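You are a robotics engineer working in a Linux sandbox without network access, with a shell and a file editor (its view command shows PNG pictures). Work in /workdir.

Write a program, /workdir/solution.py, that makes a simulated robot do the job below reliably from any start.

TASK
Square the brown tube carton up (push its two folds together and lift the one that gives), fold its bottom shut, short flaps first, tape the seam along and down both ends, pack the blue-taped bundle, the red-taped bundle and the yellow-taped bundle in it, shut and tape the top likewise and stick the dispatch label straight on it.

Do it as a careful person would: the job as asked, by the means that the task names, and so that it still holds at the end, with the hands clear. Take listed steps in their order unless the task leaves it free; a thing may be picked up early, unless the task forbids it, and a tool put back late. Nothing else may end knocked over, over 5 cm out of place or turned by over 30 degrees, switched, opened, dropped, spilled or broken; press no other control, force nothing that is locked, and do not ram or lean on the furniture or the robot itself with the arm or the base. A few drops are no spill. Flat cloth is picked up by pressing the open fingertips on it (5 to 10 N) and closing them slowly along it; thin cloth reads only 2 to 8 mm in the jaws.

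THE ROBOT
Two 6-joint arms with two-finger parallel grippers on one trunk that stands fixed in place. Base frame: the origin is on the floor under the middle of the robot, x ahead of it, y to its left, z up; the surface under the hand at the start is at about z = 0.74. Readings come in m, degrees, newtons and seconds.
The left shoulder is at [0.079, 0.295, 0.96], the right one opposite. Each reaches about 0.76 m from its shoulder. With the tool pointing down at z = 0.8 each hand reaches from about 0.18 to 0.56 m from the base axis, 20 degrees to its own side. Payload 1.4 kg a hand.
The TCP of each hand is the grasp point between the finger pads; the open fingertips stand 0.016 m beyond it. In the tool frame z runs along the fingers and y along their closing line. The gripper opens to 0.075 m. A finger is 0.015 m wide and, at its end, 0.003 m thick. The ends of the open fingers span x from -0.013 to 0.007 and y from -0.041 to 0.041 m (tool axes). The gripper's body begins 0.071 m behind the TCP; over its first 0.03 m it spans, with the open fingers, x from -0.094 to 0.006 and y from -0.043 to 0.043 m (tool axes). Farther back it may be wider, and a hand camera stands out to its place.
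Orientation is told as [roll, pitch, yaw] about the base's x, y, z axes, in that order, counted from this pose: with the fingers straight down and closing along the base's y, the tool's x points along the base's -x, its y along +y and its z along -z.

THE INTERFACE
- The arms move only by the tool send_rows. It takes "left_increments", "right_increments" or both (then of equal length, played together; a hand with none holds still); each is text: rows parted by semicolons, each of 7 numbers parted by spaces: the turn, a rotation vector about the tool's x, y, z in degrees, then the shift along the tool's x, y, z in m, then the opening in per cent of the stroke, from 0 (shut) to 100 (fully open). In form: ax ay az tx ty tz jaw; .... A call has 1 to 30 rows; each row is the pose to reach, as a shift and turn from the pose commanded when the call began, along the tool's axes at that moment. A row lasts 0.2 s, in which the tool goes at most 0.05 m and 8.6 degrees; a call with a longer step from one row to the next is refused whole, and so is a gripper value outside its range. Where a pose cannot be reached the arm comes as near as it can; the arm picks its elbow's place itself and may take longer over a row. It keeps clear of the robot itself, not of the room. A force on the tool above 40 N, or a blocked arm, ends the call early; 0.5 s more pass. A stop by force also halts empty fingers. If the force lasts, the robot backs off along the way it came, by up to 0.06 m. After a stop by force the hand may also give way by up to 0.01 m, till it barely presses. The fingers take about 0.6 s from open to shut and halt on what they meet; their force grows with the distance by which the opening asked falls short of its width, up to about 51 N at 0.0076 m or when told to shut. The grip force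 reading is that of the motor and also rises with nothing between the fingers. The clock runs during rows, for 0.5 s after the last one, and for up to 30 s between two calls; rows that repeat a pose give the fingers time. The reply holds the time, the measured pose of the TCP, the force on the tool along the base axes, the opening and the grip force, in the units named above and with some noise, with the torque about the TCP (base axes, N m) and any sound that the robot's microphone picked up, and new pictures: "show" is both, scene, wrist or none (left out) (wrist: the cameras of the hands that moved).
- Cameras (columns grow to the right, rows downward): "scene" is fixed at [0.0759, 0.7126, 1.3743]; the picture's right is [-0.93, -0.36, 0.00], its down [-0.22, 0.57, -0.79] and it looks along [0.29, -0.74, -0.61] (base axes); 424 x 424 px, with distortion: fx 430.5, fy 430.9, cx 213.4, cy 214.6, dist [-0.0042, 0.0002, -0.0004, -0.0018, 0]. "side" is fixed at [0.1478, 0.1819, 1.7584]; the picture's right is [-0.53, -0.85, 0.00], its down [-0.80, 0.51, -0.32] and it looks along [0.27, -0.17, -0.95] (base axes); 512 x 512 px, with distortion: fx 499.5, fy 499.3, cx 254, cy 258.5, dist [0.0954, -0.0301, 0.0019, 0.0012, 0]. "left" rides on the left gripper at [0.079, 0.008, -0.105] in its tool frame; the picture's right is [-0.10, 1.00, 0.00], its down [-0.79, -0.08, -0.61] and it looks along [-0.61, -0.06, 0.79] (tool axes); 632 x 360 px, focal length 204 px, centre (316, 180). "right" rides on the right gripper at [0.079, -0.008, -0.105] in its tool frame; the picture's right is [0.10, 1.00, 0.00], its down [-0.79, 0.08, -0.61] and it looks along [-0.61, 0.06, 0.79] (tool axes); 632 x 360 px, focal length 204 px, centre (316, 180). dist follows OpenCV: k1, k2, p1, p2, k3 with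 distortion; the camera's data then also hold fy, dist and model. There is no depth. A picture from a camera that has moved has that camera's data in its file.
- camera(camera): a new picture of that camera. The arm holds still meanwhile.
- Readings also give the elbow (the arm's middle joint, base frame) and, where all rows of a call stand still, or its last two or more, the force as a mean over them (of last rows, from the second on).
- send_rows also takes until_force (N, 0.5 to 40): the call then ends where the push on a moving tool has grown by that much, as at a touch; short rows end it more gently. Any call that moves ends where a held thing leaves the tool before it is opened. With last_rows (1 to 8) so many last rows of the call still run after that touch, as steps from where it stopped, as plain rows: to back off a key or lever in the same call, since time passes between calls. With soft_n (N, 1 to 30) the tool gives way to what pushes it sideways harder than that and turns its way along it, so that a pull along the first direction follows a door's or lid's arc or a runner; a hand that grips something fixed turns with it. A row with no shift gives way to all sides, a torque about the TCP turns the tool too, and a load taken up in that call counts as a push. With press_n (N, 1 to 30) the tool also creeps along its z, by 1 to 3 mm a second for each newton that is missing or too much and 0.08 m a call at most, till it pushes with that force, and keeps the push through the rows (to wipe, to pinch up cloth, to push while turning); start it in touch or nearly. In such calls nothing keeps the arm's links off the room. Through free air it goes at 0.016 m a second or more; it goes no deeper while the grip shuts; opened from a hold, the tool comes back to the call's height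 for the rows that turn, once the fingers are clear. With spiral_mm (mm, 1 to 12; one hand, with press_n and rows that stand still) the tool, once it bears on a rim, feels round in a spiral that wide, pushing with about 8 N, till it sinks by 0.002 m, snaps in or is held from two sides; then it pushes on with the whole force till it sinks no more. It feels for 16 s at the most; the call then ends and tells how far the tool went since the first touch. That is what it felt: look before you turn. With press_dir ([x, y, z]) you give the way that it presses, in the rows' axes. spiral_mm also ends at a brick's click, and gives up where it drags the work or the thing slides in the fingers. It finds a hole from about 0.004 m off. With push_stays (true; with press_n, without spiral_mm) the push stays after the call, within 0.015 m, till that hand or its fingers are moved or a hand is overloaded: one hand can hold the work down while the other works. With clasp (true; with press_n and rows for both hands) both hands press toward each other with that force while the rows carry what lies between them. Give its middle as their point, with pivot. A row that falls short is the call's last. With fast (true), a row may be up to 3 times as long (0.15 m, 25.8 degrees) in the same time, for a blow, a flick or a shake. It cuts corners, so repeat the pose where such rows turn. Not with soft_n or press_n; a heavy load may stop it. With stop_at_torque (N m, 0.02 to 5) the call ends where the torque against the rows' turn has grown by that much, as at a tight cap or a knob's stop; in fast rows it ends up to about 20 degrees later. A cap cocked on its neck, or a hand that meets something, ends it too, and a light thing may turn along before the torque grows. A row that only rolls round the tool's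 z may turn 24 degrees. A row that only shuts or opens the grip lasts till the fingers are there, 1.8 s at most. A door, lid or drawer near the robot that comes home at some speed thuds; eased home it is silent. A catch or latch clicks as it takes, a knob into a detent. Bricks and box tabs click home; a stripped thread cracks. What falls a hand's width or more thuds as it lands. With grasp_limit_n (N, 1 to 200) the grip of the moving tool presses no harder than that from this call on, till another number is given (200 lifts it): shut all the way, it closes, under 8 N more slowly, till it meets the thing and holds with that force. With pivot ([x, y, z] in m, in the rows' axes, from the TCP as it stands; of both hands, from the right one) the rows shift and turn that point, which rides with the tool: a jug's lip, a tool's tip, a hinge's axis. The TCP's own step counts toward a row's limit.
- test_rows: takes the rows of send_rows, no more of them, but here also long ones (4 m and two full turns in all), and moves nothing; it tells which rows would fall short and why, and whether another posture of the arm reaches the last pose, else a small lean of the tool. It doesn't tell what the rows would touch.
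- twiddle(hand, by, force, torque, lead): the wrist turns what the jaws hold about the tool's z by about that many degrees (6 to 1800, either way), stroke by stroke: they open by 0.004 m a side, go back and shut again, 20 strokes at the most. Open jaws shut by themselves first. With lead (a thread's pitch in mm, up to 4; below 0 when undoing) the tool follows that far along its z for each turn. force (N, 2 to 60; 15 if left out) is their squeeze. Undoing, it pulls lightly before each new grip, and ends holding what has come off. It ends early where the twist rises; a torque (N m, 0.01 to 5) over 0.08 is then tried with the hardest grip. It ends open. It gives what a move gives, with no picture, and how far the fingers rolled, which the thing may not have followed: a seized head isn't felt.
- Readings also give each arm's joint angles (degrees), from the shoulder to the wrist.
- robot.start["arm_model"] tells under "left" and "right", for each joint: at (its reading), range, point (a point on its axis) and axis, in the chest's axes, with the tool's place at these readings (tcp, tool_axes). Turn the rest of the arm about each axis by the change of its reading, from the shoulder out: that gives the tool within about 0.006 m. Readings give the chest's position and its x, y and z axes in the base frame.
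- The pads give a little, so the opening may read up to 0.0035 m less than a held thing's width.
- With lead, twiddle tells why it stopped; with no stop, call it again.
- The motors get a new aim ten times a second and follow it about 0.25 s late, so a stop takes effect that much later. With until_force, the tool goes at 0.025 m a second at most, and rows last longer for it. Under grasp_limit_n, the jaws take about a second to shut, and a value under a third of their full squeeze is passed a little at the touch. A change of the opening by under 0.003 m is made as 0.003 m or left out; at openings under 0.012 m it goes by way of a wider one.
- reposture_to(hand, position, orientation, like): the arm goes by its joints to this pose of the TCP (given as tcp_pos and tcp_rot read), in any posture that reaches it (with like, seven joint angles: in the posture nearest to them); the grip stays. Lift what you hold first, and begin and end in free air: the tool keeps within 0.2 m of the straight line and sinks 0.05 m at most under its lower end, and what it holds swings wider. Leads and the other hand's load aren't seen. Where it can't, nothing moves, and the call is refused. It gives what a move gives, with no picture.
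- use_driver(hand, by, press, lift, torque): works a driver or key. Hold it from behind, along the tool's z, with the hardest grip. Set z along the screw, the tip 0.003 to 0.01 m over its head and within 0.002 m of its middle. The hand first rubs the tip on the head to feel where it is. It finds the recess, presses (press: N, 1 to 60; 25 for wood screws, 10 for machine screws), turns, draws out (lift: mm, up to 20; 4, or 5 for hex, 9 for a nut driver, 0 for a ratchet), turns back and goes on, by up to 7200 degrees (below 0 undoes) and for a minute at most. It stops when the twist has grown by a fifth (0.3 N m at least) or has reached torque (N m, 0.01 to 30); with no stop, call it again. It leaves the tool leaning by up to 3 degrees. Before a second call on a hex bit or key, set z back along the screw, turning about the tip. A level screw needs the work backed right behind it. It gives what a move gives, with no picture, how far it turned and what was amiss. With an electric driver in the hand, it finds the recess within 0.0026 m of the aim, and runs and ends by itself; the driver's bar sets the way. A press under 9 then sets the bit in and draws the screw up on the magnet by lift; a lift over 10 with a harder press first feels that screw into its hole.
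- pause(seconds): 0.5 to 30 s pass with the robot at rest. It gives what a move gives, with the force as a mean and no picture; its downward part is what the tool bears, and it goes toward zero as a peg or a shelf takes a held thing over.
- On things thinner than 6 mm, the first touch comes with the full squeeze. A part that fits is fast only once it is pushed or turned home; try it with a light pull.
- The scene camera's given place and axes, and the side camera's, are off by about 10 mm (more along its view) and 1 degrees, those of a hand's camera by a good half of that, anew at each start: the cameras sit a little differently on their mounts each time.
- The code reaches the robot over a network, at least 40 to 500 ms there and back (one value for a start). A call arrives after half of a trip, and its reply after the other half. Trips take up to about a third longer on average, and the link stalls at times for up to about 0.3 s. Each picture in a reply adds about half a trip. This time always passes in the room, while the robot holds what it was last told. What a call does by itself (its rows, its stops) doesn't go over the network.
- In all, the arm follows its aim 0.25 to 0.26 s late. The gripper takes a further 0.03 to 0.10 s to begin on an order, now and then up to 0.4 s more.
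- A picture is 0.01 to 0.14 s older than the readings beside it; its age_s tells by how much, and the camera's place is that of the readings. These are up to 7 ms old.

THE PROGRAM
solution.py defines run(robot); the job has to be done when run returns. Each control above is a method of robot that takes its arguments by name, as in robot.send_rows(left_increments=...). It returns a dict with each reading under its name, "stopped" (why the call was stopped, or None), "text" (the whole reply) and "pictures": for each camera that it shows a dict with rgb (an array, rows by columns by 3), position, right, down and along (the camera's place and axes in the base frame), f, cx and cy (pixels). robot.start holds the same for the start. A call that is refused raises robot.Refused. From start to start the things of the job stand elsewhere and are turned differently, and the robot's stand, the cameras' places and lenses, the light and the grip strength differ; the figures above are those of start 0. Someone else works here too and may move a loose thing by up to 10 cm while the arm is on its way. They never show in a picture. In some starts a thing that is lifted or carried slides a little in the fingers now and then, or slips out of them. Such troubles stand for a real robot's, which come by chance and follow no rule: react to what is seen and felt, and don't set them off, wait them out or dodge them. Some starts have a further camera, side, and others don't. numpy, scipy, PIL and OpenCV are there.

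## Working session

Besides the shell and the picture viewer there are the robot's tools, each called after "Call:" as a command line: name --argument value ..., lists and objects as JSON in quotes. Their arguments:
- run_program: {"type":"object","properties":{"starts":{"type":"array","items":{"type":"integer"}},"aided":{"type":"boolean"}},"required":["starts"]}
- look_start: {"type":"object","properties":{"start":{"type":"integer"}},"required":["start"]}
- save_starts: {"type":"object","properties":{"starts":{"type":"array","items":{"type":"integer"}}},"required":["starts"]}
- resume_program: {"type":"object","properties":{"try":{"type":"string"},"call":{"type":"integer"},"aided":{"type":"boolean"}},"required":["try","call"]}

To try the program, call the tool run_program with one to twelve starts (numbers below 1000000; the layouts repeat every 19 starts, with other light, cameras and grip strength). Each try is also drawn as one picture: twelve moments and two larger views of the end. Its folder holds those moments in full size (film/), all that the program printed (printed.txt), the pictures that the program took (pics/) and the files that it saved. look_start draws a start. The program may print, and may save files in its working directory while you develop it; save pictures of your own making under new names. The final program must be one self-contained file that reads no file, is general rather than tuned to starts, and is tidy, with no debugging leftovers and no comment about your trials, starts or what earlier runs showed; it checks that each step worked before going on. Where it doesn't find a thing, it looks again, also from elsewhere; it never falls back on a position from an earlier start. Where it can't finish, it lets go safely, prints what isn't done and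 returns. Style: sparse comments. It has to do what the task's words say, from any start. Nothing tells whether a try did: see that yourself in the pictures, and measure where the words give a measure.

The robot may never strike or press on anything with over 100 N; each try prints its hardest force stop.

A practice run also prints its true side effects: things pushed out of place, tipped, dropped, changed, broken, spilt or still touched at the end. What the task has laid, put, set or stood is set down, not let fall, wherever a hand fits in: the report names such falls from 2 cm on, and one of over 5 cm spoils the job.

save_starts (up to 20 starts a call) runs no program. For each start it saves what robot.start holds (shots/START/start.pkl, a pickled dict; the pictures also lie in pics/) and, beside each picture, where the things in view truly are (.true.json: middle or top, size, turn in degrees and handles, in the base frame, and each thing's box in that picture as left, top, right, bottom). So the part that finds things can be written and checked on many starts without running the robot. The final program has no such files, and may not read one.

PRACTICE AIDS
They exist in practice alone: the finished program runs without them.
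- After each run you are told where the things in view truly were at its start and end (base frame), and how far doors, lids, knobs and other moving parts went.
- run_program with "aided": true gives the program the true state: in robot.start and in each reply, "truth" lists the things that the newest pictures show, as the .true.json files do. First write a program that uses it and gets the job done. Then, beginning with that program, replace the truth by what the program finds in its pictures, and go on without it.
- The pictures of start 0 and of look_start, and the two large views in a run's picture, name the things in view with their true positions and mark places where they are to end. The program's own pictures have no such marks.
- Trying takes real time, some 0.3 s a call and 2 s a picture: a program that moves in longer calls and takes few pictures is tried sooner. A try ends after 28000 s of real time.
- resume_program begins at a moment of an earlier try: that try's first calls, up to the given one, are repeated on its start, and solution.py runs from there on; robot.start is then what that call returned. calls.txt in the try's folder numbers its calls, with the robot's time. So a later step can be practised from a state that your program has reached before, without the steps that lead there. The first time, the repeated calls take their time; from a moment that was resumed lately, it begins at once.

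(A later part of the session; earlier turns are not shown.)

```bash
cd /workdir; cat src/65_planning.py
```

```text
# ---------------------------------------------------------------- planning

EITHER = (-1, 0, 1, 0)


def plan(**ranges):
    """Marks a method that works a motion out, and rates its ease, for values within these ranges."""
    def mark(method):
        method.ranges = ranges
        return method
    return mark


def sign(value):
    return np.where(value < 0, -1.0, 1.0)


class Planner(Eyes):
    def __init__(self, robot):
        super().__init__(robot)
        self.grips, self.homes, self.moves, self.confirmed = {}, {}, 0, None

    def best(self, method, *given, **ranges):
        return self.suited(method, *given, search(lambda c: [method(*given, c).ease], effort=2, **{**method.ranges, **ranges}))

    def suited(self, method, *given):
        motion = method(*given)
        motion.c, motion.ease = given[-1], np.min(motion.ease)
        return motion

    def best_spot(self, uses, **ranges):
        """The spot that suits all its uses, each a planning method with its arguments. Gives the spot and its ease.

        Each spot tries several variants of each use; those that did well at good spots are bred on."""
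        rng, stock, variants = np.random.default_rng(3), {}, 8

        def score(c):
            eases, fittest = [], []
            for k, (method, *given) in enumerate(uses(spot(*[np.repeat(v, variants) for v in (c.x, c.y, c.yaw)]))):
                low, wished, high, _, named = spans(method.ranges)
                size = (len(c.x) * variants, len(low))
                parents = rng.choice(stock.get(k, [wished]), size[0]) + rng.normal(size=size) * (high - low) * rng.choice((0, 0.04, 0.12), size)
                trials = np.where(rng.random(size) < (0.08 if stock else 0.7), rng.uniform(low, high, size), np.clip(parents, low, high))
                ease = method(*given, named(trials.T)).ease.reshape(-1, variants)
                eases.append(ease.max(1))
                fittest.append(trials.reshape(*ease.shape, -1)[np.arange(len(ease)), ease.argmax(1)])
            good = np.argsort(-np.minimum(eases, 15).sum(0))[:len(c.x) // 4]
            stock.update({k: trials[good] for k, trials in enumerate(fittest)})
            return eases

        c = search(score, effort=2, **ranges)
        return spot(c.x, c.y, c.yaw), c.ease

    def well_placed(self, uses, enough, moving, move, *given, **ranges):
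        """Tells whether the carton's spot suits some uses; if there is a clearly better one, moves it there instead."""
        carton = self.carton
        ease = min(self.best(*use).ease for use in uses(carton))
        if ease < max(enough - 4 * self.moves, -6):
            goal, better = self.best_spot(lambda at: [*uses(carton.but(at=at)), (moving, carton, *given, at)], **ranges)
            if better > ease + 4 and (np.array(carton.at.gap(goal)) > (0.012, 3)).any():
                self.moves += 1
                move(*given, goal)
                return False
        self.moves = 0
        return True

    def room(self, box, without=()):
        """The ease for a thing that fills this box."""
        points = box.points((7, 5, 3))
        gaps = [np.minimum(other.distance(points).min(-1), box.distance(other.points()).min(-1)) for other in self.obstacles("carton", *without)]
        return least(*[8 + 1000 * gap for gap in gaps])

    def support(self, box):
        """How far inside the edge of table and bench a box stands."""
        cells = np.round((box.points((5, 3, 1)) - PLAN[0, 0]) / CELL).astype(int)
        return least(1000 * self.footing[tuple(np.clip(cells[..., k], 0, PLAN.shape[k] - 1) for k in range(2))].min(-1))

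    # ------------------------------------------------------------ keeping track of things

    def place(self, carton):
        self.carton = carton
        self.boxes["carton"] = carton.boxes()

    def fit(self, guess, views, doubt, reaches):
        def carton(v):
            return guess.but(at=spot(*v[:3]), corner=v[3], flaps=v[4:])

        values = np.array([*guess.at.p[:2], guess.at.yaw, guess.corner, *guess.flaps])
        fit = adjust(lambda v: carton(v).shapes(), values, np.multiply((0.01, 0.01, 3, 3, 4, 4, 4, 4), doubt), views, reaches)
        fit.carton = carton(fit.values)
        return fit

    def inspect(self, hands, doubt=1):
        """Corrects the carton's place and shape from where the cameras are now. Tells whether they show it about as expected."""
        fit = self.fit(self.carton, self.shoot(*hands, *self.fixed), doubt, (20, 10, 5, 3))
        if fit.share > 0.6:
            self.place(fit.carton)
        return fit.share > 0.6

    def review(self, hands, *others):
        """Sees what has become of the carton: what was expected, or else one of the others."""
        if not self.inspect(hands, 2):
            self.locate(self.carton, *others)

    def locate(self, *guesses):
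        """Looks for the carton with the hands clear, wherever near its guessed places it may be."""
        guesses, views = guesses or [self.carton], []
        for attempt in range(3):
            for hand in HANDS:
                target = guesses[0].frame @ vec(0, 0, -DEPTH / 2)
                if self.peer(hand, target, slope=(20, 55 - 12 * attempt, 80), distance=(0.25, 0.36, 0.6), avoid=self.wary(0.06)):
                    views += self.shoot(hand)
            views += self.shoot(*self.fixed)
            fits = [self.fit(guess, views, 3, (24, 12, 6, 3)) for guess in guesses]
            if max(fit.share for fit in fits) < 0.75:
                shifts = np.arange(-0.15, 0.16, 0.03)
                trials = [guess.but(at=guess.at.moved(x, y).turned(rz(turn)))
                          for guess in guesses for x in shifts for y in shifts for turn in (-40, -20, 0, 20, 40)]
                trials.sort(key=lambda trial: -overlap(views, *trial.shapes()[0]))
                fits += [self.fit(trial, views, 4, (30, 20, 12, 6, 3)) for trial in trials[:5]]
            fit = max(fits, key=lambda fit: fit.share * fit.matched)
            if fit.share > 0.65:
                return self.place(fit.carton)
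        raise Trouble("the carton cannot be made out")

    def wary(self, margin):
        points = np.vstack([box.points() for box in self.boxes["carton"]])
        return [Box(Pose(), points.min(0) - margin, points.max(0) + margin)]

    def check(self, thing, *hands):
        """Corrects a thing's place from where the cameras are now; if it has gone, finds it anew and says so."""
        at, views = self.at[thing.name], self.shoot(*hands, *self.fixed, screens=self.boxes["carton"])
        fit = adjust(lambda v: thing.shapes(spot(*v)), (*at.p[:2], at.yaw), (0.008, 0.008, 3), views, (14, 7, 4, 3))
        if fit.share > thing.share and fit.matched > 15:
            self.note(thing, fit.values)
            return at.gap(self.at[thing.name])[0] < 0.015
        if at is self.confirmed:
            return True
        self.look_for(thing)
        self.confirmed = self.at[thing.name] if at.gap(self.at[thing.name])[0] < 0.01 else None
        return False

    def look_for(self, thing):
        near, views, screens = self.at[thing.name].p, [], self.boxes["carton"]
        for hand in sorted(HANDS, key=lambda hand: norm(ROOT[hand] - near)) * 2:
            if self.peer(hand, near, slope=(35, 50 if views else 70, 89), distance=(0.22, 0.33, 0.6), avoid=[LOW_DOWN]):
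                more = self.shoot(hand, *self.fixed, screens=screens)
                views += more
                for some in (more, more[:1], views):
                    place = self.spy(thing, some, near)
                    if place is not None:
                        return self.note(thing, place)
        for more in self.sweep(screens):
            views += more
            place = self.spy(thing, views)
            if place is not None:
                return self.note(thing, place)
        raise Trouble("the %s is nowhere to be seen" % thing.name)

    # ------------------------------------------------------------ getting there and away

    def rest(self, *hands):
        for hand in hands or HANDS:
            if self.aimed(hand).gap(REST[hand])[0] > 0.01:
                self.go(hand, REST[hand])

    def stand_by(self, motion):
        """Takes the hands to where a motion begins, and a hand that it does not use out of the way."""
        if motion.ease < -7:
            raise Trouble("there is no room for the arms")
        for hand in set(HANDS) - set(motion.ready):
            self.rest(hand)
        for hand, (pose, jaw) in motion.ready.items():
            jaw = self.jaw[hand] if self.load[hand][0] else jaw
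            self.grip(hand, jaw)
            if self.stance(hand, pose, jaw, self.held[hand]).apart(self.stance(OTHER[hand])) < min(motion.ease, 30) - 2:
                self.rest(OTHER[hand])
            self.go(hand, pose)

    def prepare(self, method, *given, **ranges):
        """Plans a motion at the carton, goes to its beginning, and suits it to what is seen from there."""
        motion = self.best(method, self.carton, *given, **ranges)
        self.stand_by(motion)
        expected = self.carton
        if not self.inspect(motion.ready) or expected.at.gap(self.carton.at)[0] > 0.02:
            raise Trouble("the carton is not where it was")
        return self.suited(method, self.carton, *given, motion.c)

    def withdraw(self):
        """Lets go of the carton and draws the hands back from whatever they touch."""
        for hand in HANDS:
            self.told[hand] = self.reading(hand)
            self.anchor(hand)
            if min(self.stance(hand).gap(box) for box in [TABLE_TOP, *self.obstacles("trunk")]) > 20:
                continue
            if 0.001 < self.width(hand) < 0.008:
                self.grip(hand, 40)
            tool, other = self.tool(hand), self.stance(OTHER[hand])
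            away = lambda c: tool.along(z=-c.back).moved(z=c.up)

            def score(c):
                arm = self.stance(hand, away(c), self.jaw[hand], self.held[hand])
                return [self.ease(arm, beside=other, avoid=[TABLE_TOP, *self.boxes.get("carton", ())])]

            try:
                self.move(0.06, **{hand: away(search(score, back=(0, 0.05, 0.09), up=(0, 0.02, 0.12)))})
            except Trouble:
                pass

    # ------------------------------------------------------------ carrying things

    def holds(self, thing):
        return self.width(thing.hand) > thing.widths[0]

    def grasp(self, thing, method, *given, **ranges):
        """Closes the fingers on a thing on the table."""
        hand = thing.hand
        for _ in range(5):
            motion = self.best(method, self.at[thing.name], *given, **ranges)
            self.stand_by(motion)
            if not self.check(thing, hand):
                continue
            self.homes.setdefault(thing.name, self.at[thing.name])
            pose = self.at[thing.name] @ motion.grip
            self.move(0.08, **{hand: [pose.moved(z=0.04), pose.moved(z=0.01)]})
            self.exact(0.002, **{hand: pose})
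            if self.tool(hand).gap(pose)[0] < 0.006:
                self.grip(hand, 0, thing.squeeze)
            if self.holds(thing) and self.width(hand) < thing.widths[1]:
                self.grips[thing.name] = motion.grip
                self.hold(hand, motion.grip, thing.balls, thing.weight)
                del self.boxes[thing.name]
                return motion
            self.grip(hand, thing.jaw)
            self.move(0.1, **{hand: pose.moved(z=0.06)})
            self.look_for(thing)
        raise Trouble("the %s cannot be taken hold of" % thing.name)

    def lift(self, thing, method, *given, **ranges):
        grip = self.grasp(thing, method, *given, **ranges).grip
        self.move(0.06, **{thing.hand: (self.at[thing.name] @ grip).moved(z=0.025)})
        self.check_grip(thing)

    def views_of_load(self, hand, *cameras):
        balls, self.held[hand] = self.held[hand], NOTHING
        views = self.shoot(*cameras)
        self.held[hand] = balls
        return views

    def check_grip(self, thing):
        """Sees how a carried thing has slid between the pads. A little is allowed for; after more it has to be taken anew."""
        views, tool, meant = self.views_of_load(thing.hand, thing.hand), self.tool(thing.hand), self.grips[thing.name]
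        if not self.holds(thing):
            raise Trouble("the %s has slipped out" % thing.name)
        fits = [adjust(lambda v: thing.shapes(tool @ nudge(v) @ meant.inv()), (0, 0, down, 0, tilt, 0), (0.006, 0.002, 0.005, 1.5, 4, 1), views, (24, 12, 6, 3))
                for down, tilt in ((0, 0), (0.012, 0), (0.026, 0), (0, -12), (0, 12))]
        fit = max(fits, key=lambda fit: fit.share * (1.25 if fit is fits[0] else 1))
        if fit.share > 0.4 and fit.matched > 15:
            self.grips[thing.name] = meant @ nudge(fit.values * (1, 0, 1, 0, 1, 0)).inv()
            self.hold(thing.hand, self.grips[thing.name], thing.balls, thing.weight)
            if norm(fit.values[:3]) > 0.012 or abs(fit.values[4]) > 7:
                raise Trouble("the %s has slid in the fingers" % thing.name)
        return fit

    def set_down(self, thing, pose, jaw):
        """Lowers a thing from just above its place, and lets go."""
        self.move(0.05, **{thing.hand: pose.moved(z=0.006)})
        self.hold(thing.hand)
        self.move(0.05, **{thing.hand: pose})
        self.grip(thing.hand, jaw)
        del self.grips[thing.name]

    def lay(self, thing, goal):
        pose = goal @ self.grips[thing.name]
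        if self.aimed(thing.hand).gap(pose)[0] > 0.035:
            self.go(thing.hand, pose.moved(z=0.03))
        self.set_down(thing, pose, thing.jaw)
        self.note(thing, (*goal.p[:2], goal.yaw))
        self.move(0.1, **{thing.hand: pose.moved(z=0.06)})
        self.check(thing, thing.hand)

    def free_hands(self):
        """Lays a carried thing back where it was, or finds it where it has fallen."""
        lost = {}
        for thing in (GUN, *BUNDLES):
            if thing.name in self.grips and not self.holds(thing):
                lost[thing.name] = self.tool(thing.hand) @ self.grips.pop(thing.name).inv()
                self.note(thing, (*lost[thing.name].p[:2], lost[thing.name].yaw))
                self.hold(thing.hand)
        self.withdraw()
        for thing in (GUN, *BUNDLES):
            if thing.name in self.grips:
                self.lay(thing, self.at[thing.name])
            elif thing.name in lost:
                self.look_for(thing)

    def guesses(self):
        carton = self.carton
        if isinstance(carton, Lying):
            return [carton] + [carton.but(corner=corner) for corner in (88, 45, 20, 4) if not carton.sealed]
        return [carton] + [carton.but(flaps=flaps) for flaps in FLAP_STAGES]

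    def persist(self, done, advance, patience=6):
        """Takes step after step, looking afresh after any trouble, until the result is there."""
        troubles = []
        while len(troubles) < patience:
            try:
                if troubles:
                    self.free_hands()
                    self.locate(*self.guesses())
                for _ in range(14):
                    if done():
                        return
                    advance()
                raise Trouble("the steps lead nowhere")
            except (Trouble, self.robot.Refused) as trouble:
                troubles.append(trouble)
        raise Trouble(troubles[-1])
```

```bash
cd /workdir; cat src/70_opening.py
```

```text
# ---------------------------------------------------------------- clearing the table

WORK_PLACE = vec(0.38, -0.08, TABLE)


class Clearing(Planner):
    @plan(facing=EITHER, lean=(-10, 0, 55, 12))
    def taking(self, at, bundle, c):
        grip = with_point(TIP, vec(0, 0, 0.011), aim(90 * (1 - sign(c.facing)), c.lean))
        path = (at @ grip).moved(z=column(0.07, 0))
        ease = self.ease(self.stance("left", path, bundle.jaw), without=[bundle.name], avoid=self.boxes["carton"])
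        return SimpleNamespace(ease=ease + 6, grip=grip, ready={"left": (path.listed()[0], bundle.jaw)})

    def parking(self, at, bundle, grip):
        """How well a place suits a bundle: for the hand, among the other things, and for being away from the work."""
        box, upright = bundle.boxes(at)[0], with_point(TIP, vec(0, 0, 0.011), aim(90 * (1 - sign(grip.R[1, 1]))))
        hands = [self.ease(self.stance("left", (at @ g).moved(z=column(0.07, 0)), bundle.jaw), without=[bundle.name]) for g in (grip, upright)]
        points = box.points((7, 2, 1))
        remote = np.minimum(norm(points - WORK_PLACE) - 0.53, FLAT.boxes(self.carton.at)[0].distance(points) - 0.16).min(-1)
        return 2 * least(*hands), 2 * least(self.room(box, [bundle.name]) - 30, self.support(box) - 15), 400 * np.minimum(remote, 0)

    def parking_place(self, bundle, grip):
        """A better place for a bundle, or None."""
        c = search(lambda c: self.parking(spot(c.x, c.y, c.yaw), bundle, grip), 12, 2,
                   x=(0.2, 0.42, 0.6, 2), y=(0.1, 0.7, 0.75, 2), yaw=(-180, 0, 180, 0))
        goal = spot(c.x, c.y, c.yaw)
        (hand, _, remote), (*fits, better) = self.parking(self.at[bundle.name], bundle, grip), self.parking(goal, bundle, grip)
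        return goal if min(fits) > 0 and (better > remote + 10 or hand < 20) else None

    def park(self, bundle):
        motion = self.best(self.taking, self.at[bundle.name], bundle)
        goal = self.parking_place(bundle, motion.grip)
        if goal:
            self.lift(bundle, self.taking, bundle, facing=motion.c.facing)
            self.lay(bundle, goal)

    def clear_table(self):
        self.place(Lying(self.at["carton"], 2))
        waiting = sorted(BUNDLES, key=lambda bundle: norm(self.at[bundle.name].p - self.carton.at.p))

        def park_next():
            self.park(waiting[-1])
            waiting.pop()

        self.persist(lambda: not waiting, park_next, 8)


# ---------------------------------------------------------------- squaring the carton up

FOLD, HINGE, FLAP_EDGE, FORK = vec(-0.123, 0, 0.002), vec(0.12, 0, 0.003), 0.1305, 60


def toward(at, x=0.0, y=0.0, z=0.0):
    return act(at.R, vec(x, y, z))


def on_wall(at, angle, radius, out=0.0, along=0.0):
    """A place on the rising wall of the lying carton."""
    return at @ (HINGE + vec(radius * cos(angle) + out * sin(angle), along, radius * sin(angle) - out * cos(angle)))


def pinch(flap, along, radius, facing, lean):
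    return with_point(TIP, flap @ vec(0, along, radius), flap.R @ aim(90 * facing, lean))


class Opening(Clearing):
    cracked, pin_height, right_error, packed = False, 0.0055, 0.0, ()

    @plan(left_along=(-0.04, 0, 0.04, 1), left_yaw=(-150, -45, 60, 1), left_lean=(0, 15, 45),
          right_along=(-0.04, 0, 0.04, 1), right_yaw=(-60, 45, 150, 1), right_lean=(0, 15, 45))
    def sliding(self, carton, goal, c):
        lying = isinstance(carton, Lying)
        places = ((-0.085, 0.008), (0.105, 0.011)) if lying else ((0.09, carton.height + 0.002), (-0.09, carton.height + 0.002))
        turns = aim(c.left_yaw - carton.at.yaw, c.left_lean), aim(c.right_yaw - carton.at.yaw, c.right_lean)
        tips = {hand: carton.at.blend(goal, column(0, 0.25, 0.5, 0.75, 1)) @ with_point(TIP, vec(x, along, z), R)
                for hand, (x, z), along, R in zip(HANDS, places, (c.left_along, c.right_along), turns)}
        on_way, clear = carton.at.blend(goal, column(0.25, 0.5, 0.75, 1)), 0.04 + lying * WIDTH * sin(carton.corner)
        ease = least(self.ease(*[self.stance(hand, tips[hand].moved(z=column(clear, 0, 0, 0, 0))) for hand in HANDS]),
                     15 * lying + self.room(FLAT.boxes(on_way)[0] if lying else carton.but(at=on_way).bulk()),
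                     15 + self.support(Box(on_way, (-0.12, -0.07, 0), (0.12, 0.07, 0))))
        return SimpleNamespace(ease=ease, tips=tips, clear=clear, ready={hand: (tips[hand].listed()[0].moved(z=clear), 0) for hand in HANDS})

    def slide(self, goal):
        """Both hands press on the flat or shut carton and draw it along."""
        m, before = self.prepare(self.sliding, goal), self.carton
        down, pull = (9.0, 4.0) if self.packed else (4.0, 2.2 if isinstance(before, Lying) else 1.4)
        ends = {hand: m.tips[hand].listed() for hand in HANDS}
        self.move(0.05, **{hand: [ends[hand][0].moved(z=0.005), pushing(hand, ends[hand][0], -down * UP)] for hand in HANDS})
        self.move(0.05, 15, **{hand: pushing(hand, m.tips[hand], pull * unit(ends[hand][-1].p - ends[hand][0].p) - down * UP) for hand in HANDS})
        self.move(0.06, **{hand: [ends[hand][-1], ends[hand][-1].moved(z=m.clear + 0.01)] for hand in HANDS})
        self.place(before.but(at=goal))
        self.review(HANDS, before, *self.guesses())
        self.cracked &= self.carton.corner > 6

    @plan(end=EITHER, pin_at=(-0.07, 0.005, 0.01), pin_turn=(-36, 0, 36, 3), pin_tilt=(7, 9, 10), camera=EITHER, swing=(-30, 0, 30), lean=(36, 44, 54))
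    def cracking(self, carton, c):
        at, end, camera = carton.at, sign(c.end), sign(c.camera)
        R = at.R @ rx(-end * c.pin_tilt) @ aim(90 * end + c.pin_turn)
        pin = with_point(vec(0.007, 0, 0.016), at @ vec(c.pin_at, end * FLAP_EDGE, 0), R)
        out = toward(at, y=end)
        finger = TIP - vec(0, camera * 0.2 * STROKE, 0)
        R = at.R @ aim(180 + c.swing, c.lean, 90 * camera)
        angles = column(1, 3, 6, 10, 15, 20, 25, 30)
        lift = with_point(finger, on_wall(at, angles, 0.148, along=end * 0.103) - 0.002 * UP, R)
        inward = np.minimum(angles, 4)
        force = toward(at, -inward * cos(angles) - 2 * sin(angles), 0, 2 * cos(angles) - inward * sin(angles))
        beside = with_point(finger, on_wall(at, column(0, 0, 15, 30), column(0.195, 0.14, 0.14, 0.14), along=end * 0.103), R)
        risen = carton.but(corner=30)
        left = self.stance("left", Pose(pin.p + out * column(0.015, -0.012, -0.012, -0.012)[..., None], pin.R))
        ease = least(self.ease(left, self.stance("right", beside, 40)), self.ease(left, touch=risen.boxes()) + 8,
                     self.room(Box(at, (-0.124, -0.131, 0), (0.284, 0.131, 0.1))), 15 + self.support(Box(at, (-0.12, -0.07, 0), (0.12, 0.07, 0))))
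        start = with_point(finger, at @ vec(0.295, end * 0.103, 0.001), R)
        return SimpleNamespace(ease=ease, pin=pin, out=out, lift=lift, force=force, finger=finger, start=start,
                               ready={"left": (Pose(pin.p + 0.012 * out + 0.035 * UP, pin.R), 0), "right": (start.moved(z=0.03), 40)})

    def crack(self):
        """The left fingertip pins the rim of the lower flap, which stands out a little, while the right lifts the fold."""
        m = self.prepare(self.cracking)
        outside = Pose(m.pin.p + 0.01 * m.out, m.pin.R)
        higher = self.feel_table(left=outside, right=m.start)
        level, near = outside.moved(z=higher["left"] + self.pin_height), vec(0.004, 0.004, 0.0012)
        self.exact(near, left=level, right=m.start.moved(z=higher["right"] + 0.0035))
        for inward in (0.007, 0.013, 0.019):
            self.exact(near, left=Pose(level.p - inward * m.out, level.R))
        pinned = Pose(self.tool("left").p - 0.003 * UP, m.pin.R)
        pushed = m.out * min(0.0, (pinned.p - m.pin.p) @ m.out + 0.004)
        self.move(0.04, left=pushing("left", pinned.moved(z=-0.002), -3 * UP - 0.3 * m.out))
        rim = self.tool("left").p[2] - outside.p[2] - higher["left"]
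        self.pin_height += -0.0015 if rim > 0.005 else 0.0008
        if rim > 0.005:
            self.move(0.05, left=[pinned, m.ready["left"][0]])
            raise Trouble("the fingertip has missed the flap's rim")
        self.move(0.05, left=pushing("left", pinned, -11 * UP - 0.5 * m.out))
        for inward in (0.012, 0.024):
            self.exact(near, right=m.start.moved(*pushed + toward(self.carton.at, -inward, 0, higher["right"] + 0.0025)))
        self.move(0.03, right=pushing("right", m.lift.moved(*pushed + higher["right"] * UP), m.force, m.finger))
        self.move(0.05, left=[pinned, Pose(pinned.p + 0.015 * m.out + 0.012 * UP, pinned.R), m.ready["left"][0].moved(z=0.03)])
        at = self.carton.at.moved(*pushed)
        away = toward(at, 1)
        top = self.tool("right")
        self.move(0.05, right=[Pose(top.p + 0.03 * away - 0.035 * UP, top.R), m.start.moved(z=0.012), m.start.moved(z=0.05)])
        self.place(self.carton.but(at=at, corner=6))
        self.cracked, self.right_error = True, higher["right"]
        self.review(HANDS)

    @plan(left_tilt=(-25, 0, 25), left_camera=EITHER, right_tilt=(-25, 0, 25), right_camera=EITHER, lean=(25, 30, 35))
    def squaring(self, carton, c):
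        at, camera = carton.at, sign(c.right_camera)

        def left(angle, out=0.0):
            R = at.R @ rx(c.left_tilt) @ aim(0, np.interp(angle, (50, 100), (31, 58)), 90 * sign(c.left_camera))
            return with_point(TIP, at @ (FOLD - vec(out, 0, 0)), R)

        R, finger = at.R @ rx(c.right_tilt) @ aim(180, c.lean, 90 * camera), TIP - vec(0, camera * FORK * STROKE / 200, 0)

        def right(angle, out=0.0):
            deep = np.interp(angle, (60, 110), (0.013, 0.022))
            slope = np.maximum(angle, 90 - c.lean)
            fold = on_wall(at, angle, WIDTH, CARD / 2) + (0.002 + self.right_error) * UP
            return with_point(finger, fold + toward(at, out - deep * cos(slope), 0, -deep * sin(slope)), R)

        angles, outs = column(5, 30, 60, 90, 115), column(0.02, 0, 0, 0, 0)
        ease = least(self.ease(self.stance("left", left(angles, outs)), self.stance("right", right(angles, outs), FORK)),
                     self.ease(self.stance("left", left(115).along(z=-0.08))), self.ease(self.stance("right", right(135), FORK)),
                     self.room(Box(at, (-0.124, -0.131, 0), (0.28, 0.131, 0.1))), self.room(Box(at, (-0.24, -0.131, 0.05), (0.2, 0.131, 0.167))))
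        angle = np.maximum(carton.corner, 5)
        return SimpleNamespace(ease=ease, left=left, right=right, finger=finger,
                               ready={"left": (left(angle, 0.018).moved(z=0.03), 0), "right": (right(angle, 0.025).moved(z=0.03), FORK)})

    def square(self):
        """The hands push the two folds together while the right one, forked over its fold, rises; bent well past square, the tube stays so."""
        m = self.prepare(self.squaring)
        at, first = self.carton.at, max(self.carton.corner, 5)
        self.exact(0.002, left=m.left(first, 0.006).moved(z=0.006), right=m.right(first, 0.018))
        self.move(0.05, left=pushing("left", m.left(first, 0.006), -6 * UP))
        at = at.along(-0.006)
        m = self.squaring(self.carton.but(at=at), m.c)
        angles = column(first, first, *np.arange(first, 90, 5), 90, 95, 100, 105, 110, 115, 118)
        push = np.interp(angles, (15, 20, 30, 35, 45, 50, 70, 80, 90, 118), (12, 8, 8, 6, 6, 4, 4, 3, 2.5, 1))
        push[:2] *= column(0.25, 0.65)
        right = m.right(angles)
        line = unit(at @ FOLD - right @ m.finger) * push[..., None] + UP * np.interp(angles, (80, 100, 118), (0.5, 0, -3))[..., None]
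        backing = -line * vec(0.8, 0.8, 0) - UP * np.interp(angles, (30, 80), (6, 2))[..., None]
        lefts, rights = pushing("left", m.left(angles), backing).listed(), pushing("right", right, line, m.finger).listed()
        half, self.cracked = max(3, int((angles < 48).sum())), False
        self.move(0.04, left=lefts[:half], right=rights[:half])
        between = (self.tool("right") @ m.finger - self.tool("left") @ TIP) - (right.listed()[half - 1] @ m.finger - at @ FOLD)
        if between @ toward(at, 1) > 0.025:
            self.move(0.05, left=[*lefts[half - 1::-1], m.ready["left"][0]], right=[*rights[half - 1::-1], m.right(first, 0.035), m.right(first, 0.035).moved(z=0.03)])
            raise Trouble("the tube has stayed flat")
        self.move(0.04, left=lefts[half:], right=rights[half:])
        self.move(0.04, right=pushing("right", m.right(118), -4 * UP))
        self.move(0.1, left=m.left(115).along(z=-0.08))
        self.place(self.carton.but(at=at, corner=122))
        self.rest("left")
        angles, down = column(122, 126, 130, 135, 135, 135, 125, 115, 105, 95), column(4, 4, 4, 4, 5, 5, 2.5, 2, 1.5, 0)
        self.move(0.05, right=[pushing("right", m.right(angles), toward(at, 0, 0, -down)), m.right(95, 0.03).moved(z=0.05)])
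        self.place(self.carton.but(corner=88))
        self.review(HANDS, *self.guesses())

    def open_up(self):
        x, y, yaw = *self.carton.at.p[:2], self.carton.at.yaw
        begun = self.carton.corner > 15 or self.cracked

        def uses(carton):
            return [(self.squaring, carton)] + ([] if begun else [(self.cracking, carton), (self.grasping, carton.but(corner=88), "right")])

        if self.well_placed(uses, -6 if begun else 12, self.sliding, self.slide, x=(0.25, x, 0.6), y=(-0.25, y, 0.35), yaw=(yaw - 50, yaw, yaw + 50)):
            self.square() if begun else self.crack()

    def square_up(self):
        self.persist(lambda: self.carton.corner > 68, self.open_up, 10)

    # ------------------------------------------------------------ standing it up

    def upper_pinch(self, carton, bend, c):
        return pinch(carton.flap(1, -bend), c.along, FLAP - 0.035, sign(c.facing), c.lean)

    @plan(facing=EITHER, lean=(-20, 25, 70, 2), along=(-0.06, 0, 0.06, 2), bend=(5, 15, 25))
    def grasping(self, carton, hand, c):
        first = self.upper_pinch(carton, c.bend, c)
        arm = self.stance(hand, first.along(z=column(-0.05, 0)), 70)
        ease = least(self.ease(arm, touch=[carton.leaf(1, -c.bend)]), 8 + self.ease(arm, avoid=[carton.leaf(k) for k in (0, 2, 3)]))
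        return SimpleNamespace(ease=ease, first=first)

    @plan(**grasping.ranges, last=(70, 85, 90))
    def standing(self, carton, hand, goal, c):
        goal = goal.turned(rz(180.0 * (np.abs(wrap(goal.yaw - carton.at.yaw - 30)) > 90)))
        grasp = self.grasping(carton, hand, c)
        grip, half = carton.frame.inv() @ self.upper_pinch(carton, 0, c), CARD + WIDTH / 2 * sin(carton.corner)
        foot, end = (carton.frame @ Pose((0, -half, -carton.height), rx(-90))), goal.along(y=-half)

        def tilted(foot, tilt):
            return foot @ Pose(R=rx(90 - tilt)) @ Pose((0, half, carton.height))

        share = column(*np.linspace(0, 1, 7))
        frames = tilted(foot.blend(end, share).moved(z=0.03), c.bend + share * (c.last - 5 - c.bend))
        tilts = c.last - 10 + column(0, 0.5, 1) * (100 - c.last)
        hinge = carton.frame.inv() @ carton.flap(1, 0)
        landing = tilted(end, tilts) @ hinge.turned(ry(-(tilts - np.minimum(tilts, c.last)))) @ (hinge.inv() @ grip)
        final = tilted(end, 90) @ hinge.turned(ry(c.last - 90)) @ (hinge.inv() @ grip)
        bulk = Box(frames, (-0.13, -half, -carton.height), (0.13, half, FLAP))
        ease = least(grasp.ease, self.ease(self.stance(hand, frames @ grip)), self.ease(self.stance(hand, landing)), self.room(bulk),
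                     25 + self.support(Carton(goal).bulk()), self.ease(self.stance(hand, final.along(z=-0.05), 50)))
        return SimpleNamespace(ease=ease, first=grasp.first, carry=frames @ grip, landing=landing, final=final,
                               ready={hand: (grasp.first.along(z=-0.055), 70)})

    def stand(self, hand, goal):
        """Pinches the upper flap, swings the carton upright just clear of the table, and sets it down."""
        m = self.prepare(self.standing, hand, goal)
        lying = self.carton
        self.move(0.05, **{hand: m.first.moved(z=-0.012)})
        self.move(0.05, jaw={hand: 0}, **{hand: [m.first] * 3})
        if not 0.001 < self.width(hand) < 0.006:
            self.grip(hand, 60)
            raise Trouble("the flap is not in the fingers")
        upright = Carton(goal, min(lying.corner, 90), OPEN, lying.sealed)
        try:
            self.move(0.08, 25, **{hand: pushing(hand, m.carry, UP)})
            self.move(0.05, **{hand: m.landing})
            self.grip(hand, 50)
            self.move(0.06, **{hand: m.final.along(z=-0.05)})
        except Trouble:
            self.withdraw()
        self.place(upright)
        self.review([hand], lying)
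```

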